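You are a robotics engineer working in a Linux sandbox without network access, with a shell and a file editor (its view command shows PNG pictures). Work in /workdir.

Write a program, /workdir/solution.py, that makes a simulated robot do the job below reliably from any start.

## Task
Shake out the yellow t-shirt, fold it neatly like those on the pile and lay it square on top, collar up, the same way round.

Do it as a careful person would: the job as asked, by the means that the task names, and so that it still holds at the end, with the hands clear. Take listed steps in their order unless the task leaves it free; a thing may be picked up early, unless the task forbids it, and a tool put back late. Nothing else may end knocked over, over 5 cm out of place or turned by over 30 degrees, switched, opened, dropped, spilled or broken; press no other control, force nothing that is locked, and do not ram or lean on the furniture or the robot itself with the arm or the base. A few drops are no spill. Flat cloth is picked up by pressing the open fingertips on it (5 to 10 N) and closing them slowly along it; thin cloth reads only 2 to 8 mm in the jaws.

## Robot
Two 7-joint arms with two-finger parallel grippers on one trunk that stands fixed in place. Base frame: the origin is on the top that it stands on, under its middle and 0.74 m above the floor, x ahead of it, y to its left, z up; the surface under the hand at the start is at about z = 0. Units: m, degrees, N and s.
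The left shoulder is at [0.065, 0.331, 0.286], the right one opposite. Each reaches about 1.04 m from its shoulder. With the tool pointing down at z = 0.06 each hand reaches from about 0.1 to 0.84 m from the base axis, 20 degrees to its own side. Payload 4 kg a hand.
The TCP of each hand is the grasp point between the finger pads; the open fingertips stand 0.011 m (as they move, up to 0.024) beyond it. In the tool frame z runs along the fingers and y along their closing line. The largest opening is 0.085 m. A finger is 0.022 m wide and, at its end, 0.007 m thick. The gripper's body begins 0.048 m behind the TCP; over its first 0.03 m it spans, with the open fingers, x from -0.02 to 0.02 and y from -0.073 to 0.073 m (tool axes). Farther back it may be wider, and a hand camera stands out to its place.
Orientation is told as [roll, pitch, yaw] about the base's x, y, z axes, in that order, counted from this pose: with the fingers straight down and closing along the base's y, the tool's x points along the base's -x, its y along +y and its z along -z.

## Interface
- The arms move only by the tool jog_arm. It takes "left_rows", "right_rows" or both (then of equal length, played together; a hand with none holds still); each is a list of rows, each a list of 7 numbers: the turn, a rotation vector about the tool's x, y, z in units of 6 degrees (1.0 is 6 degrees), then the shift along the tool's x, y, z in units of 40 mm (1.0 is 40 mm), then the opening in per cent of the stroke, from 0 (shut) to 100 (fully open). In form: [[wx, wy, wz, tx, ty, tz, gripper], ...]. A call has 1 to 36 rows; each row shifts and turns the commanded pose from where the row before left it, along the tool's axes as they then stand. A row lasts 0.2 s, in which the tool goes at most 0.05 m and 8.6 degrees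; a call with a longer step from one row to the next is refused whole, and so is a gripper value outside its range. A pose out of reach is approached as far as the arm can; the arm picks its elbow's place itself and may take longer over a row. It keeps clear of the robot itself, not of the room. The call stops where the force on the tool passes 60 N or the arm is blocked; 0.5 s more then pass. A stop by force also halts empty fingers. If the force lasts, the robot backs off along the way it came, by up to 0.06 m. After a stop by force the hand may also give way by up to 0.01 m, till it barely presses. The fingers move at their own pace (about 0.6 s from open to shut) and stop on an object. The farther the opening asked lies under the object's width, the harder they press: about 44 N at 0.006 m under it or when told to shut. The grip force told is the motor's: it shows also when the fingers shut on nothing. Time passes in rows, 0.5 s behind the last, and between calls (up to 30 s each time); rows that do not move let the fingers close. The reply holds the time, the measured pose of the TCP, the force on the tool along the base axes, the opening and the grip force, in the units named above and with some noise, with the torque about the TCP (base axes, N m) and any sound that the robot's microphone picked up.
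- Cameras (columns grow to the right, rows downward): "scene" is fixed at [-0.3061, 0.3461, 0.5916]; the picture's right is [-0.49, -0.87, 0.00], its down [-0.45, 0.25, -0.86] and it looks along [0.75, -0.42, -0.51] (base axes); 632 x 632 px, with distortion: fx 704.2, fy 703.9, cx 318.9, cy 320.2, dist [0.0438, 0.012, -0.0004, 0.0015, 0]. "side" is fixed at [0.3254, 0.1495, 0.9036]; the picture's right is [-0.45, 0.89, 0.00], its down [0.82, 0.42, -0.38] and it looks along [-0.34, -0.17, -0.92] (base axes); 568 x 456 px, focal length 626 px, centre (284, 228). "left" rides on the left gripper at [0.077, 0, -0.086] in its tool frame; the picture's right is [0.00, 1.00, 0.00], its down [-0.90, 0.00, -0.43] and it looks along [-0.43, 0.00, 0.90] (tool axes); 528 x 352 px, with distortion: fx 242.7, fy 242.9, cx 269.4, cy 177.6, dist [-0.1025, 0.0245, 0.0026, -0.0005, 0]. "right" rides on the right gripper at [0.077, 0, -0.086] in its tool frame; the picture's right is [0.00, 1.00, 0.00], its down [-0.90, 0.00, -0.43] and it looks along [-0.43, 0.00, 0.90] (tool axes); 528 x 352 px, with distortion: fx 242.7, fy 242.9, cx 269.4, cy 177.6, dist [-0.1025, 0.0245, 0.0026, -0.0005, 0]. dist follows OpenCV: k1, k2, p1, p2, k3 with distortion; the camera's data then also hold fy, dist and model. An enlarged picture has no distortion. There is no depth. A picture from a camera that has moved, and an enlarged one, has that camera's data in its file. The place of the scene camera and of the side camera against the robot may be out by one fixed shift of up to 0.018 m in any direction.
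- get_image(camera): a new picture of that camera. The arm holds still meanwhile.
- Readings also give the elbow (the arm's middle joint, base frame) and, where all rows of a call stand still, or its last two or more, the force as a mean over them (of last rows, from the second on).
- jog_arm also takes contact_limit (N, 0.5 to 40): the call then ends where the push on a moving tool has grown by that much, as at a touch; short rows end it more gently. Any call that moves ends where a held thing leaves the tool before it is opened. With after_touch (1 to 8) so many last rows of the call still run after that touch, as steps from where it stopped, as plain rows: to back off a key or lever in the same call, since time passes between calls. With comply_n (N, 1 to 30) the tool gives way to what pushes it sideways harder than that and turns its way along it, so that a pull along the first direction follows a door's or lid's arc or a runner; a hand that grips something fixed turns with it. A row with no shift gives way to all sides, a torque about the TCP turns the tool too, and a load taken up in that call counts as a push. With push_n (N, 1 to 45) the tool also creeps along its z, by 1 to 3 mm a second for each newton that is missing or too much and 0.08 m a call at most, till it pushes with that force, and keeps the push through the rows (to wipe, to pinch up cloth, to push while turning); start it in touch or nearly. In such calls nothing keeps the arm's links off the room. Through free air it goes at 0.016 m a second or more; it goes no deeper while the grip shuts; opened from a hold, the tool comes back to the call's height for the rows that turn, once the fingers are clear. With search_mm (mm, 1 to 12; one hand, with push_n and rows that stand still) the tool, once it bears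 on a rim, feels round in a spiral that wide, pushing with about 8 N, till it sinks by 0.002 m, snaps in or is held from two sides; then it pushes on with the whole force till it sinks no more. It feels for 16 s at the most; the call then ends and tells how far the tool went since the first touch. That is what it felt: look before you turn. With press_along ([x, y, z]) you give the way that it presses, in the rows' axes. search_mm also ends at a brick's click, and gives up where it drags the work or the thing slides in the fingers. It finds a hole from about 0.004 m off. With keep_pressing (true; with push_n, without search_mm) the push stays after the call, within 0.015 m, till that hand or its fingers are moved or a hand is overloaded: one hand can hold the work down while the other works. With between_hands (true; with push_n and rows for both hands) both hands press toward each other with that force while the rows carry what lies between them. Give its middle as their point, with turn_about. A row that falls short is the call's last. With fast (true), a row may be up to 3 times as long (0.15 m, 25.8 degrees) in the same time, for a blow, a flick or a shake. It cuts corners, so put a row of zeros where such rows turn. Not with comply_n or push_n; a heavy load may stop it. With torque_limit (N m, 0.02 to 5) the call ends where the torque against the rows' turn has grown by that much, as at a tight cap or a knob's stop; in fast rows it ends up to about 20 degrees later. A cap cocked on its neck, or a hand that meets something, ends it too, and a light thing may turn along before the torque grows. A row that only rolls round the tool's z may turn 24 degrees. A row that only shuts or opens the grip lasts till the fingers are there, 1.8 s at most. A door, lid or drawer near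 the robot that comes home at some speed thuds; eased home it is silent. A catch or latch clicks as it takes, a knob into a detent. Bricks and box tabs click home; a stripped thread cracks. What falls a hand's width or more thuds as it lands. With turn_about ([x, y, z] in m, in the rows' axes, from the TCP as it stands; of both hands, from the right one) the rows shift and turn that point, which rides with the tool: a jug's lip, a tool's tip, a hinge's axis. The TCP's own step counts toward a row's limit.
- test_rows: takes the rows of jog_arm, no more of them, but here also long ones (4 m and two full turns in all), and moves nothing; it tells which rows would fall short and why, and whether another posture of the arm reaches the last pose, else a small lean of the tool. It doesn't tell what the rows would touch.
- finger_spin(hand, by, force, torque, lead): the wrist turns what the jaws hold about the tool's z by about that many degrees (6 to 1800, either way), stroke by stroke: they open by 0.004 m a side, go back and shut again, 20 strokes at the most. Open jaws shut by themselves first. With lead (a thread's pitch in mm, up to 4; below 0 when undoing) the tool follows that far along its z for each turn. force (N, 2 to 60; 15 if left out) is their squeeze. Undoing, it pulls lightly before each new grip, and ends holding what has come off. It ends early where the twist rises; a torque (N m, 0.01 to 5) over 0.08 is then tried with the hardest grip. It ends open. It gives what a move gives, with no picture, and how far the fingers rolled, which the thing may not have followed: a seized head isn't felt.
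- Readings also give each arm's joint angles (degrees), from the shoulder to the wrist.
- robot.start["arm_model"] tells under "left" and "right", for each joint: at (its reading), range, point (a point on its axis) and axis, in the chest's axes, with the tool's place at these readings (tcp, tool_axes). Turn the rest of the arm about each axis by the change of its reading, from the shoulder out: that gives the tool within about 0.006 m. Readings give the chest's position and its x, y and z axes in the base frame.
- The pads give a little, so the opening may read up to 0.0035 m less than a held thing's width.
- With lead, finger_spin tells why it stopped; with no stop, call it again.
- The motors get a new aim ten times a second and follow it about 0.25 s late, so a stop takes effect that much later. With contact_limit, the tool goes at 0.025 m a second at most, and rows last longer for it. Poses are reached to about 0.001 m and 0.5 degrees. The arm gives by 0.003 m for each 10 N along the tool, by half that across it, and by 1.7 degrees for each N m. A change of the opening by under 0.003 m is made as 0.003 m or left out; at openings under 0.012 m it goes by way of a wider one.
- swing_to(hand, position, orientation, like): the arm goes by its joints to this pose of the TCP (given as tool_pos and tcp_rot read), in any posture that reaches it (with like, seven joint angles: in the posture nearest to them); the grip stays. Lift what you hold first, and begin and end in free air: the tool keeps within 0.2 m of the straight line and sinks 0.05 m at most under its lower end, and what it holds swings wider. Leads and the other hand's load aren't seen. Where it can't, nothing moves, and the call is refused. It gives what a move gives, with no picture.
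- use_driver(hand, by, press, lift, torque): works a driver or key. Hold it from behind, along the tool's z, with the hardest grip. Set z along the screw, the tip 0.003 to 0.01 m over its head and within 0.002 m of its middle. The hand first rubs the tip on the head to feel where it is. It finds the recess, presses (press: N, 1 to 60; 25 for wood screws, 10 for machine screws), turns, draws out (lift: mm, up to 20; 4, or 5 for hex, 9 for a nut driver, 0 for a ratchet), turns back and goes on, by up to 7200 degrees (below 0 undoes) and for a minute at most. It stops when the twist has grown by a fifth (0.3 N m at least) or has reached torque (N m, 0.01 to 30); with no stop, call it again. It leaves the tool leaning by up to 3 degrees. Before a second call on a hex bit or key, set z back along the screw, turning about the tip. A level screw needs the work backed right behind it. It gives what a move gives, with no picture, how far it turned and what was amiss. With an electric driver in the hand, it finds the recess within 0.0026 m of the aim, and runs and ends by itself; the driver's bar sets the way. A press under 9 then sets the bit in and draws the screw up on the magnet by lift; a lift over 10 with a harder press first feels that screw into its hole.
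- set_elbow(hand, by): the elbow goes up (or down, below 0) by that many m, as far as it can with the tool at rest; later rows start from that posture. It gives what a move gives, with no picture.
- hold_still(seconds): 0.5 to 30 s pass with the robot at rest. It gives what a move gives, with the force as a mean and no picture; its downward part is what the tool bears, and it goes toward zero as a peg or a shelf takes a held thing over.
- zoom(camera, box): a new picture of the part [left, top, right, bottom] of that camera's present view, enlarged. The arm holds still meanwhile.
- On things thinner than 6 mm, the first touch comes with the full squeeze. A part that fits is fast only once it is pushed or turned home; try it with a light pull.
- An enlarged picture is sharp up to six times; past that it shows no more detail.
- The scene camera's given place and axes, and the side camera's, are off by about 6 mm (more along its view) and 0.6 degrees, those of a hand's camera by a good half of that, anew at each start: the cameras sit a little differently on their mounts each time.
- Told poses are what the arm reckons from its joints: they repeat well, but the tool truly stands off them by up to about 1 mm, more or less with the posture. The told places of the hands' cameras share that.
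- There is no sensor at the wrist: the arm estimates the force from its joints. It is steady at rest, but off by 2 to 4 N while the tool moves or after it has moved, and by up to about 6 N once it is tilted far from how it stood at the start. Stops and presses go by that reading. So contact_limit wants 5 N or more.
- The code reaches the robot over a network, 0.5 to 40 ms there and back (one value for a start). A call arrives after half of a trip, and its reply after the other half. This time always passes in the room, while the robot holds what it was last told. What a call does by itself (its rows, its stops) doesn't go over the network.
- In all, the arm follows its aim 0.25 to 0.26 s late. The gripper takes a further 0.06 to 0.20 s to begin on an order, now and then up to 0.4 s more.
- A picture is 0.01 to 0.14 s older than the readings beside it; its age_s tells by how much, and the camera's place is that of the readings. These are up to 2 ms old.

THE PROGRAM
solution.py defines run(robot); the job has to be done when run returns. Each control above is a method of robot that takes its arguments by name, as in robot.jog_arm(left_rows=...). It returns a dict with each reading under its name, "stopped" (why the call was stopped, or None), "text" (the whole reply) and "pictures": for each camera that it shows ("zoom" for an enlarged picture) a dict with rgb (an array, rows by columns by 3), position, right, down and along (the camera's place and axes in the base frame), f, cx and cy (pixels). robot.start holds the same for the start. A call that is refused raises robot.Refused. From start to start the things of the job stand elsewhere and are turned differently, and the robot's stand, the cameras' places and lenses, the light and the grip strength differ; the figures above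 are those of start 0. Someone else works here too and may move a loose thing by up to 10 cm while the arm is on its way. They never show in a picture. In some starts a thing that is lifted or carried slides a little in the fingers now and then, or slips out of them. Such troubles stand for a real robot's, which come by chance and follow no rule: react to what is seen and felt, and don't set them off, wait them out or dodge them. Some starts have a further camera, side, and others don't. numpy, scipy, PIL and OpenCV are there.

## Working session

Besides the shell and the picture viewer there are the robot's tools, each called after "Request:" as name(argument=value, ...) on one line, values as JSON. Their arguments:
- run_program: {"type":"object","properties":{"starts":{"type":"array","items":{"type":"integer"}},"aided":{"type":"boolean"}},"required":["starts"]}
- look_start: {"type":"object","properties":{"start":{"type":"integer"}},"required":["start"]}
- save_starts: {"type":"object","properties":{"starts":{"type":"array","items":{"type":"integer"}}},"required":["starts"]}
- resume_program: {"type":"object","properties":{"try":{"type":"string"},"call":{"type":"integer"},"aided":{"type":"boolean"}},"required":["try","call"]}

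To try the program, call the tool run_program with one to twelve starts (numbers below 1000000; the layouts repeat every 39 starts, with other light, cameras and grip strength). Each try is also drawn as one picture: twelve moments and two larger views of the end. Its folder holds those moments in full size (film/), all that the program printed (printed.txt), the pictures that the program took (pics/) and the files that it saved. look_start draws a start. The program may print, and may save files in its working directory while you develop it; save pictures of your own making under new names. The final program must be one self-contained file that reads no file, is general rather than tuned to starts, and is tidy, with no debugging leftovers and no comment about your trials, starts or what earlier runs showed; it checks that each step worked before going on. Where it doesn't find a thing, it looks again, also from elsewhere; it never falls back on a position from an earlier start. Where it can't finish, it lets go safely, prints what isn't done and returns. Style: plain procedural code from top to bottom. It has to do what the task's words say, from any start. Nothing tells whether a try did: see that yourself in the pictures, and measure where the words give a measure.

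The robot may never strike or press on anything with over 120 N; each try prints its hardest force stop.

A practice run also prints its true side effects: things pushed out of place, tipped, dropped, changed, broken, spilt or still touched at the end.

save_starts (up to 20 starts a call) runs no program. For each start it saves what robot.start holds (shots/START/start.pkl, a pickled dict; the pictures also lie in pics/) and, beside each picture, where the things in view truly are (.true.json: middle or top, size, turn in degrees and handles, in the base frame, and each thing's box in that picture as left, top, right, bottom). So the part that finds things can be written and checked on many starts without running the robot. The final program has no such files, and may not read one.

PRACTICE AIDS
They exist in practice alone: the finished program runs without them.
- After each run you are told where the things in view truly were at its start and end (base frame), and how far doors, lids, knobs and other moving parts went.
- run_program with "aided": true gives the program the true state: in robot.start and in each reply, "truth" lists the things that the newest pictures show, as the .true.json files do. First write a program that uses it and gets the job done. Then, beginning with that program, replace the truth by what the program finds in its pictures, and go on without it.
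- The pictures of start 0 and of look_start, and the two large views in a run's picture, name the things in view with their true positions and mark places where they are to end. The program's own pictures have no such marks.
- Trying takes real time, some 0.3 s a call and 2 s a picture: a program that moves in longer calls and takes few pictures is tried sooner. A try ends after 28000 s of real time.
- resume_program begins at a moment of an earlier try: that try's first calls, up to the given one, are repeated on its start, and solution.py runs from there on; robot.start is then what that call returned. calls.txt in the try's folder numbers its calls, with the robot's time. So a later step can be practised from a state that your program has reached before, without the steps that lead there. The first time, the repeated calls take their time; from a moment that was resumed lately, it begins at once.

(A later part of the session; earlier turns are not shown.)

```bash
cd /workdir; for d in runs/011_*; do echo "== $d"; grep -E "PRINT|CRASH|Error|REFUSED|NOT HELD|HAS MOVED|blocked|TEXT|END" $d/log.txt | cut -c1-200 | head -12; done
```

```text
== runs/011_start10
  166 1013 #65 TEXT t: 169.6 | left_tool_pos: [0.28, -0.1789, 0.4707] | left_tcp_rot: [0.3, 9.8, 114.4] | left_wrist_force: [-0.3, -0.8, -0.1] | left_torque: [0.18, -0.19, 0.17] | left_grip_width: 0.0
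  266 1447 #112 TEXT t: 269.9 | left_tool_pos: [0.2809, -0.1704, 0.4725] | left_tcp_rot: [0.6, 9.5, 116.2] | left_wrist_force: [-1.1, -0.4, 1.3] | left_torque: [0.09, -0.1, -0.05] | left_grip_width: 0
  290 1513 #124 NOT HELD l[  0.149   0.095   0.004 160.9  ] F[-0.7, -2.2, 8.1] w5.0/5 e0.01 r[   0.221   -0.248    0.004 -121.068] F[1.5, -0.2, 7.8] w0.0/28 e0.04
  290 1513 #124 PRINT trying again: the cloth is not in the fingers
  464 2137 #196 NOT HELD l[  0.142   0.093   0.51  180.066] F[0.6, -0.3, -0.1] w4.0/21 e0.06 r[   0.507    0.091    0.505 -179.948] F[-1.8, 0.9, -0.5] w0.0/27 e0.02
  464 2137 #196 PRINT trying again: the cloth is not in the fingers
  510 2276 #214 CRASH Traceback (most recent call last):
    if DEV["n"] > 11: raise SystemError("too long")
SystemError: too long
  510 2276 #214 END
== runs/011_start11
   71  243 #30 HAS MOVED
  100  397 #41 HAS MOVED
  172  768 #81 CRASH Traceback (most recent call last):
  172  768 #81 END
== runs/011_start13
  182  963 #82 NOT HELD l[  0.195   0.153   0.004 152.604] F[-0.6, -1.3, 7.2] w4.0/34 e0.02 r[   0.334   -0.187    0.012 -124.2  ] F[1.2, -2.0, 7.3] w0.0/28 e0.00
  182  963 #82 PRINT trying again: the cloth is not in the fingers
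  254 1397 #109 NOT HELD l[  0.413   0.374   0.447 234.5  ] F[0.3, 0.3, 0.9] w0.0/15 e0.01 r[  0.334  -0.064   0.445 -81.4  ] F[0.2, 1.9, 0.4] w6.8/5 e0.02
  254 1397 #109 PRINT trying again: the cloth is not in the fingers
  287 1522 #122 NOT HELD l[  0.583  -0.069   0.006 116.201] F[-1.2, -0.2, 7.6] w0.0/11 e0.07
  287 1522 #122 PRINT trying again: the cloth is not in the fingers
  303 1557 #131 NOT HELD l[  0.579  -0.071   0.006 117.1  ] F[-2.6, -0.5, 8.2] w0.0/26 e0.07
  303 1557 #131 PRINT trying again: the cloth is not in the fingers
  319 1588 #140 NOT HELD l[  0.579  -0.071   0.006 119.   ] F[-2.4, -1.0, 8.2] w0.0/25 e0.07
  319 1588 #140 PRINT trying again: the cloth is not in the fingers
  336 1627 #149 NOT HELD l[  0.577  -0.071   0.006 120.   ] F[-2.3, -1.0, 7.5] w0.0/27 e0.07
  336 1627 #149 PRINT trying again: the cloth is not in the fingers
== runs/011_start16
  218 1127 #103 NOT HELD l[  0.624  -0.116   0.002 208.4  ] F[0.4, -2.0, 7.1] w1.9/21 e0.01 r[   0.336   -0.31     0.004 -151.8  ] F[1.8, -1.5, 9.0] w0.0/7 e0.02
  218 1127 #103 CRASH Traceback (most recent call last):
  218 1127 #103 END
== runs/011_start17
  247 1412 #110 TEXT t: 249.0 | left_tool_pos: [0.2169, -0.2624, 0.4703] | left_tcp_rot: [0.4, 15.6, 106.0] | left_wrist_force: [-0.5, 2.2, 0.2] | left_torque: [-0.24, -0.09, 0.03] | left_grip_width: 
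  462 2053 #214 TEXT t: 464.3 | left_tool_pos: [0.3, -0.0172, 0.4154] | left_tcp_rot: [-0.2, 0.1, -140.4] | left_wrist_force: [0.0, 1.5, 2.5] | left_torque: [-0.1, 0.03, -0.13] | left_grip_width: 0.08
  464 2053 #214 CRASH Traceback (most recent call last):
  464 2053 #214 END
== runs/011_start2
  300 1390 #155 END
== runs/011_start22
  115  573 #42 NOT HELD l[ 0.35   0.248  0.447 96.7  ] F[-0.1, -1.3, -0.1] w3.2/30 e0.01 r[   0.349   -0.319    0.447 -251.   ] F[1.5, -0.1, 2.1] w0.0/11 e0.01
  115  573 #42 PRINT trying again: the cloth is not in the fingers
  390 1757 #188 CRASH Traceback (most recent call last):
    if DEV["n"] > 11: raise SystemError("too long")
SystemError: too long
  390 1757 #188 END
== runs/011_start24
  217 1033 #102 NOT HELD l[  0.591   0.139   0.003 243.037] F[3.2, -2.2, 8.9] w2.9/30 e0.04 r[   0.51    -0.022    0.002 -117.319] F[4.3, -1.9, 10.0] w0.0/1 e0.05
  217 1033 #102 CRASH Traceback (most recent call last):
  217 1033 #102 END
== runs/011_start4
   58  260 #21 PRINT trying again: the right hand did not get to its place
  148  772 #61 HAS MOVED
  498 2195 #223 CRASH Traceback (most recent call last):
    if DEV["n"] > 11: raise SystemError("too long")
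SystemError: too long
  498 2195 #223 END
== runs/011_start5
  201 1058 #86 STOPPED jog_arm stopped in row 5 (left hand): the arm was blocked (upper arm on something outside); the commanded pose is now the measured one [([0.3917, 0.1783, 0.0383], [-1.1, 0.2, -1
  202 1058 #86 PRINT trying again: the arm was stopped: stopped in row 5 (left hand): the arm was blocked (upper arm on something outside); the commanded pose is now the measured one
  206 1074 #89 TEXT t: 209.9 | left_tool_pos: [0.3158, -0.0117, 0.4147] | left_tcp_rot: [0.0, 0.1, 57.2] | left_wrist_force: [-0.2, 0.6, -1.4] | left_torque: [-0.14, 0.05, -0.11] | left_grip_width: 0.
  210 1074 #89 CRASH Traceback (most recent call last):
  210 1074 #89 END
== runs/011_start7
  154  869 #66 TEXT t: 157.6 | left_tool_pos: [0.4653, 0.1198, 0.1141] | left_tcp_rot: [-0.5, -0.2, 39.3] | left_wrist_force: [-1.4, -2.5, -0.3] | left_torque: [0.21, -0.16, -0.02] | left_grip_width: 
  158  869 #66 PRINT trying again: the left hand did not get to its place
  158  881 #67 TEXT t: 158.8 | left_tool_pos: [0.4656, 0.1195, 0.1138] | left_tcp_rot: [-0.4, -0.1, 39.2] | left_wrist_force: [0.2, -1.3, 0.0] | left_torque: [0.22, -0.13, -0.05] | left_grip_width: 0.
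  159  881 #67 CRASH Traceback (most recent call last):
  159  881 #67 END
== runs/011_start8
  258 1165 #132 END
```

```bash
cd /workdir && ls runs | tail -20 && wc -l src/*.py dev/*.py && cat dev/wrap.py dev/b1.py
```

```text
007_start28
007_start3
007_start30
007_start5
007_start9
008_start0
009_start3
010_start2
011_start10
011_start11
011_start13
011_start16
011_start17
011_start2
011_start22
011_start24
011_start4
011_start5
011_start7
011_start8
    96 src/10_head.py
   294 src/20_arms.py
   151 src/30_see.py
   147 src/40_room.py
    75 src/50_shirt.py
   217 src/60_handle.py
   128 src/70_fold.py
    47 dev/b1.py
   132 dev/base.py
    16 dev/e1.py
    23 dev/e2.py
    52 dev/e3.py
    16 dev/e4.py
    16 dev/e5.py
    22 dev/geo.py
    38 dev/kin.py
    15 dev/load.py
    91 dev/mock.py
    22 dev/mont.py
    21 dev/o1.py
    24 dev/o2.py
    12 dev/o3.py
    11 dev/o4.py
    10 dev/sheet.py
   148 dev/sol_survey.py
    12 dev/t1.py
    10 dev/t2.py
    26 dev/t3.py
    77 dev/wrap.py
  1949 total


# ================================================================ DEV ONLY
import os, pickle, time, traceback
np.set_printoptions(precision=3, suppress=True, linewidth=220)
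START = int(os.getcwd().split("start")[-1])
LOG = open("log.txt", "w", buffering=1)
DEV = {"n": 0, "t0": time.time(), "calls": 0, "truth": {}, "zooms": []}
def log(*a): print("%5.0f %4.0f #%d" % (state["reply"]["t"], time.time() - DEV["t0"], DEV["calls"]), *a, file=LOG)
_print = print
def print(*a, **k):
    if "file" in k: return _print(*a, **k)
    log("PRINT", *a); _print(*a)
def tee(): return DEV["truth"].get("yellow t-shirt")
class Spy:
    def __init__(s, r):
        s.r = r; s.start = r.start; s.Refused = r.Refused; s.seen(r.start)
    def seen(s, rep):
        for t in rep.get("truth") or []: DEV["truth"][t["name"]] = t
    def __getattr__(s, name):
        def call(**k):
            try: rep = getattr(s.r, name)(**k)
            except s.Refused as e: log("REFUSED", name, e); raise
            DEV["calls"] += 1; s.seen(rep)
            if rep.get("stopped"): log("STOPPED", name, rep["stopped"], [(rep.get(h + "_tool_pos"), rep.get(h + "_wrist_force")) for h in HANDS])
            elif "short" in rep.get("text", "") or "thud" in rep.get("text", ""): log("TEXT", rep["text"][:400].replace("\n", " | "))
            return rep
        return call
def hands_text(hs=HANDS):
    r = state["reply"]
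    return " ".join("%s%s F%s w%.1f/%.0f e%.2f" % (h[0], where(h)[[0, 1, 2, 5]], r[h + "_wrist_force"], 1000 * r[h + "_grip_width"], r[h + "_grip_force"], length(arm_balls(h, where(h))[3] - r[h + "_elbow"])) for h in hs)
def after(name, f):
    g = globals()[name]
    def w(*a, **k):
        out = g(*a, **k); f(out, *a, **k); return out
    globals()[name] = w
def slim(ps): return [dict(p, open=np.uint8(np.minimum(p["open"], 255))) for p in ps]
def save_view(view, *a):
    DEV["n"] += 1; t = tee()
    pickle.dump(dict(pictures=slim(view["pictures"]), zooms=DEV["zooms"], middle=view["places"].mean((0, 1)), height=view["height"], truth=dict(DEV["truth"]), tag=DEV.get("tag"), call=DEV["calls"],
                     room={k: np.float32(state[k]) for k in ("edge", "wall", "free")}, pile=state["pile"], grip=state.get("last grip")), open("view%02d.pkl" % DEV["n"], "wb"))
    DEV["zooms"] = []
    log("VIEW", DEV["n"], DEV.get("tag"), len(view["pictures"]), "area %.3f" % (view["mask"].sum() * CELL ** 2), t and (np.array(t["own_corners"])[:, :2].tolist(), t["neck"], t["lies_open"], t["top_z"]))
after("look_at_shirt", save_view)
def tagger(name):
    def f(out, *a, **k): DEV["tag"] = name; log("DONE", name, out if np.isscalar(out) else "", "cost %.3f" % state.get("cost", 0))
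    after(name, f)
for _n in ("lay_in_line", "shake_and_lay", "fold_over", "stack"): tagger(_n)
after("pinch", lambda out, view, paths, *a, **k: log("pinched", hands_text(paths)))
after("stretch", lambda out: log("stretched %.3f" % out, hands_text()))
after("swing", lambda out, hand, pose: log("swung", hands_text([hand])))
after("take_heap", lambda out, view: log("heap", hands_text([out])))
after("find_pile", lambda out, *a: log("pile", state["pile"], DEV["truth"].get("folded red t-shirt")))
after("collar_marks", lambda out, *a: log("marks", out))
after("measure_pile", lambda out, ps, m: pickle.dump((slim(ps), m, dict(DEV["truth"]), np.float32(state["edge"])), open("pile%03d.pkl" % DEV["calls"], "wb")))
_check_hold = check_hold
def check_hold(hands):
    if not all(holds(h) for h in hands): log("NOT HELD", hands_text(hands))
    _check_hold(hands)
_release = release
def release(hands, *a, **k):
    log("release", hands_text(hands)); _release(hands, *a, **k)
_has_moved = has_moved
def has_moved(view, hand):
    out = _has_moved(view, hand)
    if out: log("HAS MOVED")
    return out and DEV.get("trust_moved", False)
def carried(paths):
    log("carried", hands_text(paths))
    for c in list(paths) + ["scene"]: state["robot"].get_image(camera=c)
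_run = run
def run(robot):
    state["reply"] = robot.start
    try: (globals().get("dev_run") or _run)(Spy(robot))
    except BaseException as e:
        log("CRASH", traceback.format_exc()); _print("CRASH", repr(e))
    log("END")
VAR = {2: dict(push=False, fast_lay=False, bite=0.03, hands=1, carry="across", tilt=0),
       4: dict(push=True, fast_lay=True, bite=0.03, hands=1, carry="across", tilt=10),
       8: dict(push=False, fast_lay=True, bite=0.036, hands=1, carry="along"),
       10: dict(push=True, fast_lay=False, bite=0.036, hands=1, carry="across", tilt=0, end=-1),
       11: dict(push=False, fast_lay=False, bite=0.036, hands=1, carry="across", tilt=10, place_tilt=20),
       13: dict(push=True, fast_lay=True, bite=0.036, hands=1, carry="along", end=-1),
       22: dict(push=False, fast_lay=True, bite=0.03, hands=1, carry="across", tilt=10, end=-1),
       24: dict(push=True, fast_lay=False, bite=0.03, hands=1, carry="across", tilt=0, place_tilt=20),
       5: dict(push=False, fast_lay=False, bite=0.024, hands=2, carry="across", tilt=10),
       16: dict(push=True, fast_lay=True, bite=0.024, hands=1, carry="across", tilt=0, end=-1),
       17: dict(push=False, fast_lay=True, bite=0.03, hands=2, carry="along"),
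       7: dict(push=True, fast_lay=False, bite=0.03, hands=2, carry="across", tilt=0)}
TUNE.update(VAR.get(START % 39, {}))
if TUNE["fast_lay"]: TUNE["drag"] = 0.05
def own(): return np.array(tee()["own_corners"])[:, :2]
def find_hem(view):
    h = own()[:2]
    fill = [view["mask"][length(view["places"] - c) < 0.04].mean() for c in h]
    log("hem?", length(h[0] - h[1]), fill, depth_at(view, h))
    if length(h[0] - h[1]) > 0.23 and max(fill) < 0.45 and depth_at(view, h).max() < 0.015:
        return h, 0
def apex_pair(view):
    ends, outline, h = far_ends(view), view["outline"], own()[:2]
    apex = outline[gap_to_line(outline, *ends).argmax()]
    end = min(ends, key=lambda e: length(h - e).min() + (length(e - apex) < 0.18))
    return apex, end
def fit_flat(view):
    h, neck = own()[:2], np.array(tee()["neck"])[:2]; DEV["flat"] = DEV.get("flat", 0) + 1
    log("flat?", length(h[0] - h[1]), length(neck - h.mean(0)))
    if length(h[0] - h[1]) > 0.28 and length(neck - h.mean(0)) > (0.38 if DEV["flat"] < 2 else 0.33):
        return np.r_[h.mean(0), bearing(neck - h.mean(0))]
    if DEV["flat"] > 2: raise SystemError("not flat")
_snap = snap
def snap(hand):
    p = _snap(hand)
    if DEV.get("tag") and where(hand)[2] > 0.3 and "expected" in state:
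        m = morph(is_yellow(p["rgb"]) & (p["open"] > 0), cv2.MORPH_OPEN, 5); o = outline_of(m)
        if len(o) > 100:
            z = state["robot"].zoom(camera=hand, box=[int(v) for v in (*np.maximum(o.min(0) - 10, 0), *np.minimum(o.max(0) + 10, [527, 351]))])["pictures"]["zoom"]
            DEV["zooms"].append(z)
    return p
_look = look_at_shirt
def look_at_shirt(*a):
    if DEV["n"] > 11: raise SystemError("too long")
    v = _look(*a)
    if DEV.get("tag") in ("fold_over", "stack"): state["robot"].get_image(camera="scene")
    return v
```

```bash
cd /workdir && cat src/10_head.py src/20_arms.py
```

```text
"""Shake out the yellow t-shirt, fold it like those on the pile and lay it on top.

The shirt is hung up by its far ends and laid down again until its hem shows. Held by the hem it is
shaken and laid on its front. Then both sides and the lower half are folded onto its back, and the
parcel is turned over as it is carried onto the pile. Every step starts from a new look.

A pose is seven numbers: the place of the fingertips (x, y, z), a tilt toward x and y on top of the
lean that the arm needs there, the yaw (degrees) and the opening (per cent). A path is an array of
poses. A cost tells in metres how far a path or a place falls short of the room that it needs.
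"""
from itertools import product

import cv2
import numpy as np
from scipy.ndimage import map_coordinates
from scipy.spatial.transform import Rotation

HANDS = ("left", "right")
SIDE = {"left": 1, "right": -1}
OTHER = {"left": "right", "right": "left"}
FOOT = {"left": np.array([0.06, 0.33]), "right": np.array([0.06, -0.33])}
SHOULDER_Z, UPPER_ARM, FOREARM, HAND_LENGTH = 0.286, 0.421, 0.314, 0.334
STROKE = 0.085
TOOL_DOWN = np.diag([-1.0, 1.0, -1.0])
POST = (([-0.03, 0, 0.0], [-0.03, 0, 0.08], 0.052), ([0.03, 0, 0.1], [-0.12, 0, 0.1], 0.04),
        ([-0.035, 0, 0.1], [-0.15, 0, 0.85], 0.025))  # the trunk's post: ends and radius of its parts

state = {}  # the robot, its last reply and what is known of the room


class Trouble(Exception):
    """A step did not work as it should."""


# ---------------------------------------------------------------- geometry

def unit(degrees):
    angle = np.radians(degrees)
    return np.stack([np.cos(angle), np.sin(angle)], -1)


def bearing(vector):
    return np.degrees(np.arctan2(vector[..., 1], vector[..., 0]))


def wrapped(degrees):
    return (degrees + 180) % 360 - 180


def length(vector):
    return np.sqrt(np.einsum("...i,...i", vector, vector))


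def direction(vector):
    return vector / np.maximum(length(vector), 1e-9)[..., None]


def leftward(vector):
    return np.stack([-vector[..., 1], vector[..., 0]], -1)


def over(value):
    return np.maximum(value, 0.0)


def joined(plane, height):
    return np.concatenate([plane, np.broadcast_to(height, plane.shape[:-1])[..., None]], -1)


def gap_to_line(point, start, end):
    """Distance from a point to the stretch between start and end."""
    line = np.subtract(end, start)
    share = np.clip(np.sum((point - start) * line, -1) / np.maximum(np.sum(line * line, -1), 1e-9), 0, 1)
    return length(start + share[..., None] * line - point)


def placed(frame, points):
    """Table places of points given as (ahead, left) in a frame (x, y, bearing), or in many frames."""
    ahead, points = unit(frame[..., 2])[..., None, :], np.asarray(points)
    return frame[..., None, :2] + points[..., :1] * ahead + points[..., 1:] * leftward(ahead)


def local(frame, places):
    ahead = unit(frame[2])
    return (places - frame[:2]) @ np.array([ahead, leftward(ahead)]).T


def lattice(*steps):
    return np.stack(np.meshgrid(*steps, indexing="ij"), -1).reshape(-1, len(steps))


def resampled(path, at):
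    """A path's poses at these, also fractional, places in it."""
    return np.stack([np.interp(at, np.arange(len(path)), column) for column in path.T], -1)


# ---------------------------------------------------------------- what the arms can do

def bends(out, up):
    """Shoulder and elbow angles that put the wrist this far out from the shoulder and above it."""
    span = np.clip(np.hypot(out, up), 0.15, UPPER_ARM + FOREARM - 0.001)
    shoulder = np.arctan2(out, up) - np.arccos((UPPER_ARM ** 2 + span ** 2 - FOREARM ** 2) / (2 * UPPER_ARM * span))
    elbow = np.arccos((span ** 2 - UPPER_ARM ** 2 - FOREARM ** 2) / (2 * UPPER_ARM * FOREARM))
    return np.degrees(shoulder), np.degrees(elbow)


def posture(reach, height, lean):
    """Shoulder, elbow and wrist angles of an arm in one upright plane, and the cost of its joint limits."""
    out = reach - HAND_LENGTH * np.sin(np.radians(lean))
    up = height + HAND_LENGTH * np.cos(np.radians(lean)) - SHOULDER_Z
    shoulder, elbow = bends(out, up)
    wrist, span = 180 - lean - shoulder - elbow, np.hypot(out, up)
    return shoulder, elbow, wrist, over(span - 0.724) + over(0.26 - span) + 0.004 * over(wrist - 108)


def lean_table():
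    """The least outward lean of the tool for each centimetre of reach and height."""
    leans = np.arange(-50.0, 90.0)
    cost = posture(np.arange(130)[:, None, None] / 100, np.arange(90)[:, None] / 100, leans)[3]
    return leans[np.argmin(cost + 1e-4 * np.abs(leans), -1)]


LEAN_TABLE = lean_table()
HAND_BALLS = np.array([[0.25, 0, 0, 0.048], [0.19, 0.05, 0, 0.045], [0.11, 0.06, 0, 0.035], [0.18, 0, 0.02, 0.048],
                       [0.18, 0, -0.02, 0.048], [0.1, 0, 0.03, 0.04], [0.1, 0, -0.03, 0.04],
                       [0.02, 0, 0, 0.025]])  # behind the fingertips, toward the camera, along the jaws; radius
BALL_RADII = np.r_[0.05, 0.05, 0.05, 0.055, 0.047, 0.047, 0.05, HAND_BALLS[:, 3]]


def lean_of(hand, path):
    """The tool's whole lean toward x and y."""
    out = path[..., :2] - FOOT[hand]
    cells = np.reshape([length(out), path[..., 2]], (2, -1)) * 100
    lean = map_coordinates(LEAN_TABLE, cells, order=1, mode="nearest").reshape(path.shape[:-1])
    return lean[..., None] * direction(out) + path[..., 3:5]


def twist_of(hand, path):
    """How far the yaw lies from the middle of the last joint's range."""
    return path[..., 5] - bearing(path[..., :2] - FOOT[hand]) - 180 * SIDE[hand]


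def tool_axes(hand, path):
    tip = Rotation.from_rotvec(joined(-leftward(lean_of(hand, path)), 0.0), degrees=True)
    return (tip * Rotation.from_rotvec(path[:, 5:6] * [0, 0, 1], degrees=True)).as_matrix() @ TOOL_DOWN


def fingertips(opening):
    """How far the fingertips stand beyond the TCP."""
    return np.interp(opening, [0, 20, 40, 60, 80, 100], [0.024, 0.025, 0.024, 0.021, 0.017, 0.011])


def poses(places, height, jaws, opening=0.0):
    """Poses over these places with the jaws closing along this bearing."""
    return np.stack(np.broadcast_arrays(places[..., 0], places[..., 1], height, 0.0, 0.0, jaws - 90.0, opening), -1)


def polar_poses(hand, azimuth, reach, height, twist, opening=0.0):
    places = FOOT[hand] + np.asarray(reach)[..., None] * unit(azimuth)
    return poses(places, height, azimuth + 180 * SIDE[hand] + twist + 90, opening)


def arm_balls(hand, path):
    """Middles of balls that fill the arm, from the shoulder to the fingertips, cameras included."""
    tip, lean, out = path[..., :3], lean_of(hand, path), direction(path[..., :2] - FOOT[hand])
    back = joined(-np.sin(np.radians(lean)), np.cos(np.radians(length(lean))))
    shoulder, wrist = joined(FOOT[hand], SHOULDER_Z), tip + HAND_LENGTH * back
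    angle = np.radians(bends(np.sum((wrist - shoulder)[..., :2] * out, -1), wrist[..., 2] - SHOULDER_Z)[0])
    upper = UPPER_ARM * joined(out * np.sin(angle)[..., None], np.cos(angle))
    fore, camera, jaws = wrist - shoulder - upper, joined(-unit(path[..., 5]), 0.0), joined(unit(path[..., 5] + 90), 0.0)
    return np.stack([shoulder + upper * share for share in (0, 0.33, 0.67, 1)]
                    + [wrist - fore * share for share in (0.67, 0.33, 0)]
                    + [tip + back * ball[0] + camera * ball[1] + jaws * ball[2] for ball in HAND_BALLS], -2)


def tight(gap):
    """Cost of passing something with this little room."""
    return 5 * over(0.025 - gap) + 0.1 * over(0.09 - gap)


def strain(hand, path):
    """Cost of each pose of one arm: joint limits, walls, the table's edges, the post and the arms' feet."""
    balls, out = arm_balls(hand, path), path[..., :2] - FOOT[hand]
    lean = np.sum(lean_of(hand, path) * direction(out), -1)
    twist = np.abs(twist_of(hand, path))
    cost = 3 * posture(length(out), path[..., 2], lean)[3] + 0.004 * over(twist - 150) + 1e-5 * twist
    cost += 0.004 * over(np.abs(bearing(out)) - 168) + 0.0005 * np.abs(lean) * (path[..., 2] < 0.03)
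    room = np.concatenate([read_map("wall", balls[..., 3:7, :2]), read_map("edge", balls[..., 7:, :2])], -1)
    cost += tight((room - BALL_RADII[3:]).min(-1))
    feet = tuple((joined(FOOT[arm], 0.0), joined(FOOT[arm], 0.33), 0.05 if arm == hand else 0.1) for arm in HANDS)
    gaps = [gap_to_line(balls[..., 4:, :], start, end) - radius - BALL_RADII[4:] for start, end, radius in POST + feet]
    return cost + tight(np.min(gaps, (0, -1)))


def clash(left, right):
    """Cost of each pair of poses for the arms coming near each other."""
    gaps = length(arm_balls("left", left)[..., None, :] - arm_balls("right", right)[..., None, :, :])
    radii = BALL_RADII + 0.012 * (np.arange(len(BALL_RADII)) < 7)
    return tight((gaps - radii[:, None] - radii).min((-1, -2)))


def turn_hands(paths):
    """For many paths of one or both hands: the least cost of each, and the paths with the jaws turned for it."""
    ways = {}
    for hand, path in paths.items():
        halves = np.floor(twist_of(hand, path).mean(-1) / 180)[:, None, None]
        turned = [path - (halves + more) * [0, 0, 0, 0, 0, 180, 0] for more in (0, 1)]
        ways[hand] = [(way, strain(hand, way).sum(-1)) for way in turned]
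    choices = list(product(*ways.values()))
    costs = np.array([sum(cost for _, cost in choice) for choice in choices])
    if len(paths) == 2:
        costs += [clash(left, right).sum(-1) for (left, _), (right, _) in choices]
    best = costs.argmin(0), np.arange(costs.shape[1])
    return costs[best], {hand: np.array([choice[n][0] for choice in choices])[best] for n, hand in enumerate(paths)}


def share_out(paths):
    """Ways to give one or two paths to the hands."""
    if len(paths) == 1:
        return [{hand: paths[0]} for hand in HANDS]
    return [dict(zip(HANDS, order)) for order in (paths, paths[::-1])]


def job_cost(paths):
    return np.min([turn_hands(way)[0] for way in share_out(paths)], 0)


def easiest(ways, extra=0.0):
    """The least cost among ways, each with many paths for its hands, its number and its paths."""
    plans = [turn_hands(way) for way in ways]
    costs = np.array([cost for cost, _ in plans]) + extra
    way, number = np.unravel_index(costs.argmin(), costs.shape)
    return costs[way, number], number, {hand: path[number] for hand, path in plans[way][1].items()}


# ---------------------------------------------------------------- moving

def note(reply):
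    state["reply"] = reply
    return reply


def tool_now(hand):
    reply = state["reply"]
    axes = Rotation.from_euler("xyz", reply[hand + "_tcp_rot"], degrees=True).as_matrix() @ TOOL_DOWN
    return np.array(reply[hand + "_tool_pos"]), axes


def where(hand):
    """The pose that a hand has now."""
    place, axes = tool_now(hand)
    pose = np.r_[place + fingertips(state["opening"][hand]) * axes[:, 2], 0, 0, 0, state["opening"][hand]]
    lean = direction(axes[:2, 2]) * np.degrees(np.arccos(np.clip(-axes[2, 2], -1, 1)))
    upright = Rotation.from_rotvec(joined(leftward(lean), 0.0), degrees=True).as_matrix() @ axes
    pose[3:6] = *(lean - lean_of(hand, pose)), bearing(-upright[:2, 0])
    pose[5] -= 360 * np.round((twist_of(hand, pose) + SIDE[hand] * state["reply"][hand + "_joint angles"][6]) / 360)
    return pose


def changed(pose, shift=(0.0, 0.0), height=None, opening=None):
    pose = np.array(pose)
    pose[..., :2] += shift
    pose[..., 2] = pose[..., 2] if height is None else height
    pose[..., 6] = pose[..., 6] if opening is None else opening
    return pose


def in_rows(paths, pace, turn):
    """Poses along the hands' paths that lie one row apart."""
    fine = {hand: resampled(path, np.linspace(0, len(path) - 1, 121)) for hand, path in paths.items()}
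    effort = np.full(120, 1e-9)
    for hand, path in fine.items():
        axes = Rotation.from_matrix(tool_axes(hand, path))
        turned = np.degrees((axes[:-1].inv() * axes[1:]).magnitude())
        effort = np.max([effort, length(np.diff(path[:, :3], axis=0)) / pace, turned / turn], 0)
    spent = np.r_[0, effort.cumsum()]
    at = np.interp(np.linspace(0, spent[-1], int(np.ceil(spent[-1])) + 1)[1:], spent, np.arange(121))
    return {hand: resampled(path, at) for hand, path in fine.items()}


def move(*steps, pace=0.045, **options):
    """Take the hands through the steps, each of which holds a pose or a path for each moving hand."""
    paths = {hand: where(hand)[None] for hand in steps[0]}
    for step in steps:
        legs = {hand: np.vstack([paths[hand][-1], step[hand]]) for hand in paths}
        for hand, leg in in_rows(legs, pace, 24 if options.get("fast") else 8).items():
            paths[hand] = np.vstack([paths[hand], leg])
    rows = {}
    for hand, path in paths.items():
        axes = tool_axes(hand, path)
        places = path[:, :3] - fingertips(path[:, 6:]) * axes[:, :, 2]
        before = Rotation.from_matrix(axes[:-1]).inv()
        turns = (before * Rotation.from_matrix(axes[1:])).as_rotvec(degrees=True) / 6
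        rows[hand] = np.c_[turns, before.apply(np.diff(places, axis=0)) / 0.04, np.clip(path[1:, 6], 0, 100)]
    for first in range(0, len(path) - 1, 36):
        parts = {hand + "_rows": rows[hand][first:first + 36].tolist() for hand in rows}
        reply = note(state["robot"].jog_arm(**parts, **options))
        state["opening"].update({hand: parts[hand + "_rows"][-1][6] for hand in rows})
        if reply["stopped"] and "contact_limit" in options:
            return
        if reply["stopped"]:
            raise Trouble("the arm was stopped: " + str(reply["stopped"]))
    for hand, path in paths.items():
        if "push_n" not in options and length(where(hand)[:3] - path[-1, :3]) > 0.025:
            raise Trouble(f"the {hand} hand did not get to its place")


def swing(hand, pose):
    """Go to a pose by the joints, so that the arm ends in its plain, upright posture."""
    axes, out = tool_axes(hand, pose[None])[0], pose[:2] - FOOT[hand]
    shoulder, elbow, wrist, _ = posture(length(out), pose[2], lean_of(hand, pose) @ direction(out))
    angles = [-SIDE[hand] * bearing(out), shoulder, 0, elbow, 0, wrist, -SIDE[hand] * twist_of(hand, pose)]
    reply = note(state["robot"].swing_to(
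        hand=hand, position=(pose[:3] - fingertips(state["opening"][hand]) * axes[:, 2]).tolist(),
        orientation=Rotation.from_matrix(axes @ TOOL_DOWN).as_euler("xyz", degrees=True).tolist(),
        like=[float(angle) for angle in angles]))
    if reply["stopped"]:
        raise Trouble("the arm was stopped: " + str(reply["stopped"]))


def straighten(hand):
    """Bring an elbow that has wandered back to its place."""
    pose = where(hand)
    if length(arm_balls(hand, pose)[3] - state["reply"][hand + "_elbow"]) > 0.11 and pose[2] > 0.15:
        swing(hand, pose)


def arcs(hand, start, goal, clear):
    """Ways round the arm's foot from pose to pose, more or less drawn in and above the height clear."""
    ends, share = np.array([start, goal]), np.linspace(0, 1, 21)
    out = ends[:, :2] - FOOT[hand]
    azimuth, reach, twist = (np.interp(share, [0, 1], part) for part in (bearing(out), length(out), twist_of(hand, ends)))
    ways, middle = [], np.minimum(4 * np.minimum(share, 1 - share), 1)
    for pull, rise in ((0, 0), (0.08, 0), (0.2, 0), (0.5, 0.45)):
        way = resampled(ends, share)
        drawn = np.maximum(reach - pull * middle, np.minimum(reach, 0.16 if rise else 0.22))
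        way[:, [0, 1, 5]] = polar_poses(hand, azimuth, drawn, 0.0, twist)[:, [0, 1, 5]]
        way[:, 2] = np.maximum(way[:, 2], np.maximum(clear, rise * middle))
        ways.append((way, 0.02 * pull))
    return ways


def route(starts, goals, clear):
    """The cost and the paths of the best way for both hands, going together or one after the other."""
    steps = np.arange(41)
    timings = ((steps / 2, steps / 2, 0.0), (steps, steps - 20, 0.003), (steps - 20, steps, 0.003))
    lefts, rights, costs = [], [], []
    for (left, left_cost), (right, right_cost), (left_at, right_at, delay) in product(
            *(arcs(hand, starts[hand], goals[hand], clear) for hand in HANDS), timings):
        lefts.append(resampled(left, left_at))
        rights.append(resampled(right, right_at))
        costs.append(left_cost + right_cost + delay)
    lefts, rights = np.array(lefts), np.array(rights)
    along = strain("left", lefts) + strain("right", rights) + clash(lefts, rights)
    costs = costs + along.max(-1) - along[:, [0, -1]].max(-1)
    best = costs.argmin()
    return costs[best], {"left": np.vstack([lefts[best], goals["left"]]), "right": np.vstack([rights[best], goals["right"]])}


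def travel(goals, clear):
    """Take both hands to their goals through free air, if need be by way of a place where both are drawn in."""
    starts = {hand: where(hand) for hand in HANDS}
    plans = [[route(starts, goals, clear)]]
    if plans[0][0][0] > 0.04:
        for ends in (starts, goals):
            drawn = {hand: polar_poses(hand, -25 * SIDE[hand], 0.2, max(clear, 0.3), twist_of(hand, ends[hand]), goals[hand][6])
                     for hand in HANDS}
            plans.append([route(starts, drawn, clear), route(drawn, goals, clear)])
    for _, paths in min(plans, key=lambda legs: sum(cost for cost, _ in legs)):
        move({hand: path[0] for hand, path in paths.items()}, paths)


def out_of_the_way(hand, path):
    """Where a hand best waits while the other one follows a path."""
    now = where(hand)
    azimuth, reach, height = lattice(np.arange(-165, 166, 15), [0.2, 0.3, 0.42], [0.25, 0.42]).T
    rests = polar_poses(hand, azimuth, reach, height, np.clip(twist_of(hand, now), -140, 140), now[6])
    rests = np.vstack([rests, changed(now, height=max(now[2], 0.25))])
    pair = {hand: rests[:, None], OTHER[hand]: path[None]}
    near = over(0.3 - length(rests[:, None, :2] - path[:, :2]).min(-1))
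    cost = strain(hand, rests) + clash(pair["left"], pair["right"]).max(-1) + 0.2 * near
    return rests[np.argmin(cost + 0.02 * length(rests[:, :3] - now[:3]))]


def go_to(paths, clear=0.13):
    """Take the hands to where their paths begin; a hand without one makes room."""
    goals = {hand: paths[hand][0] if hand in paths else out_of_the_way(hand, paths[OTHER[hand]]) for hand in HANDS}
    travel(goals, clear)
```

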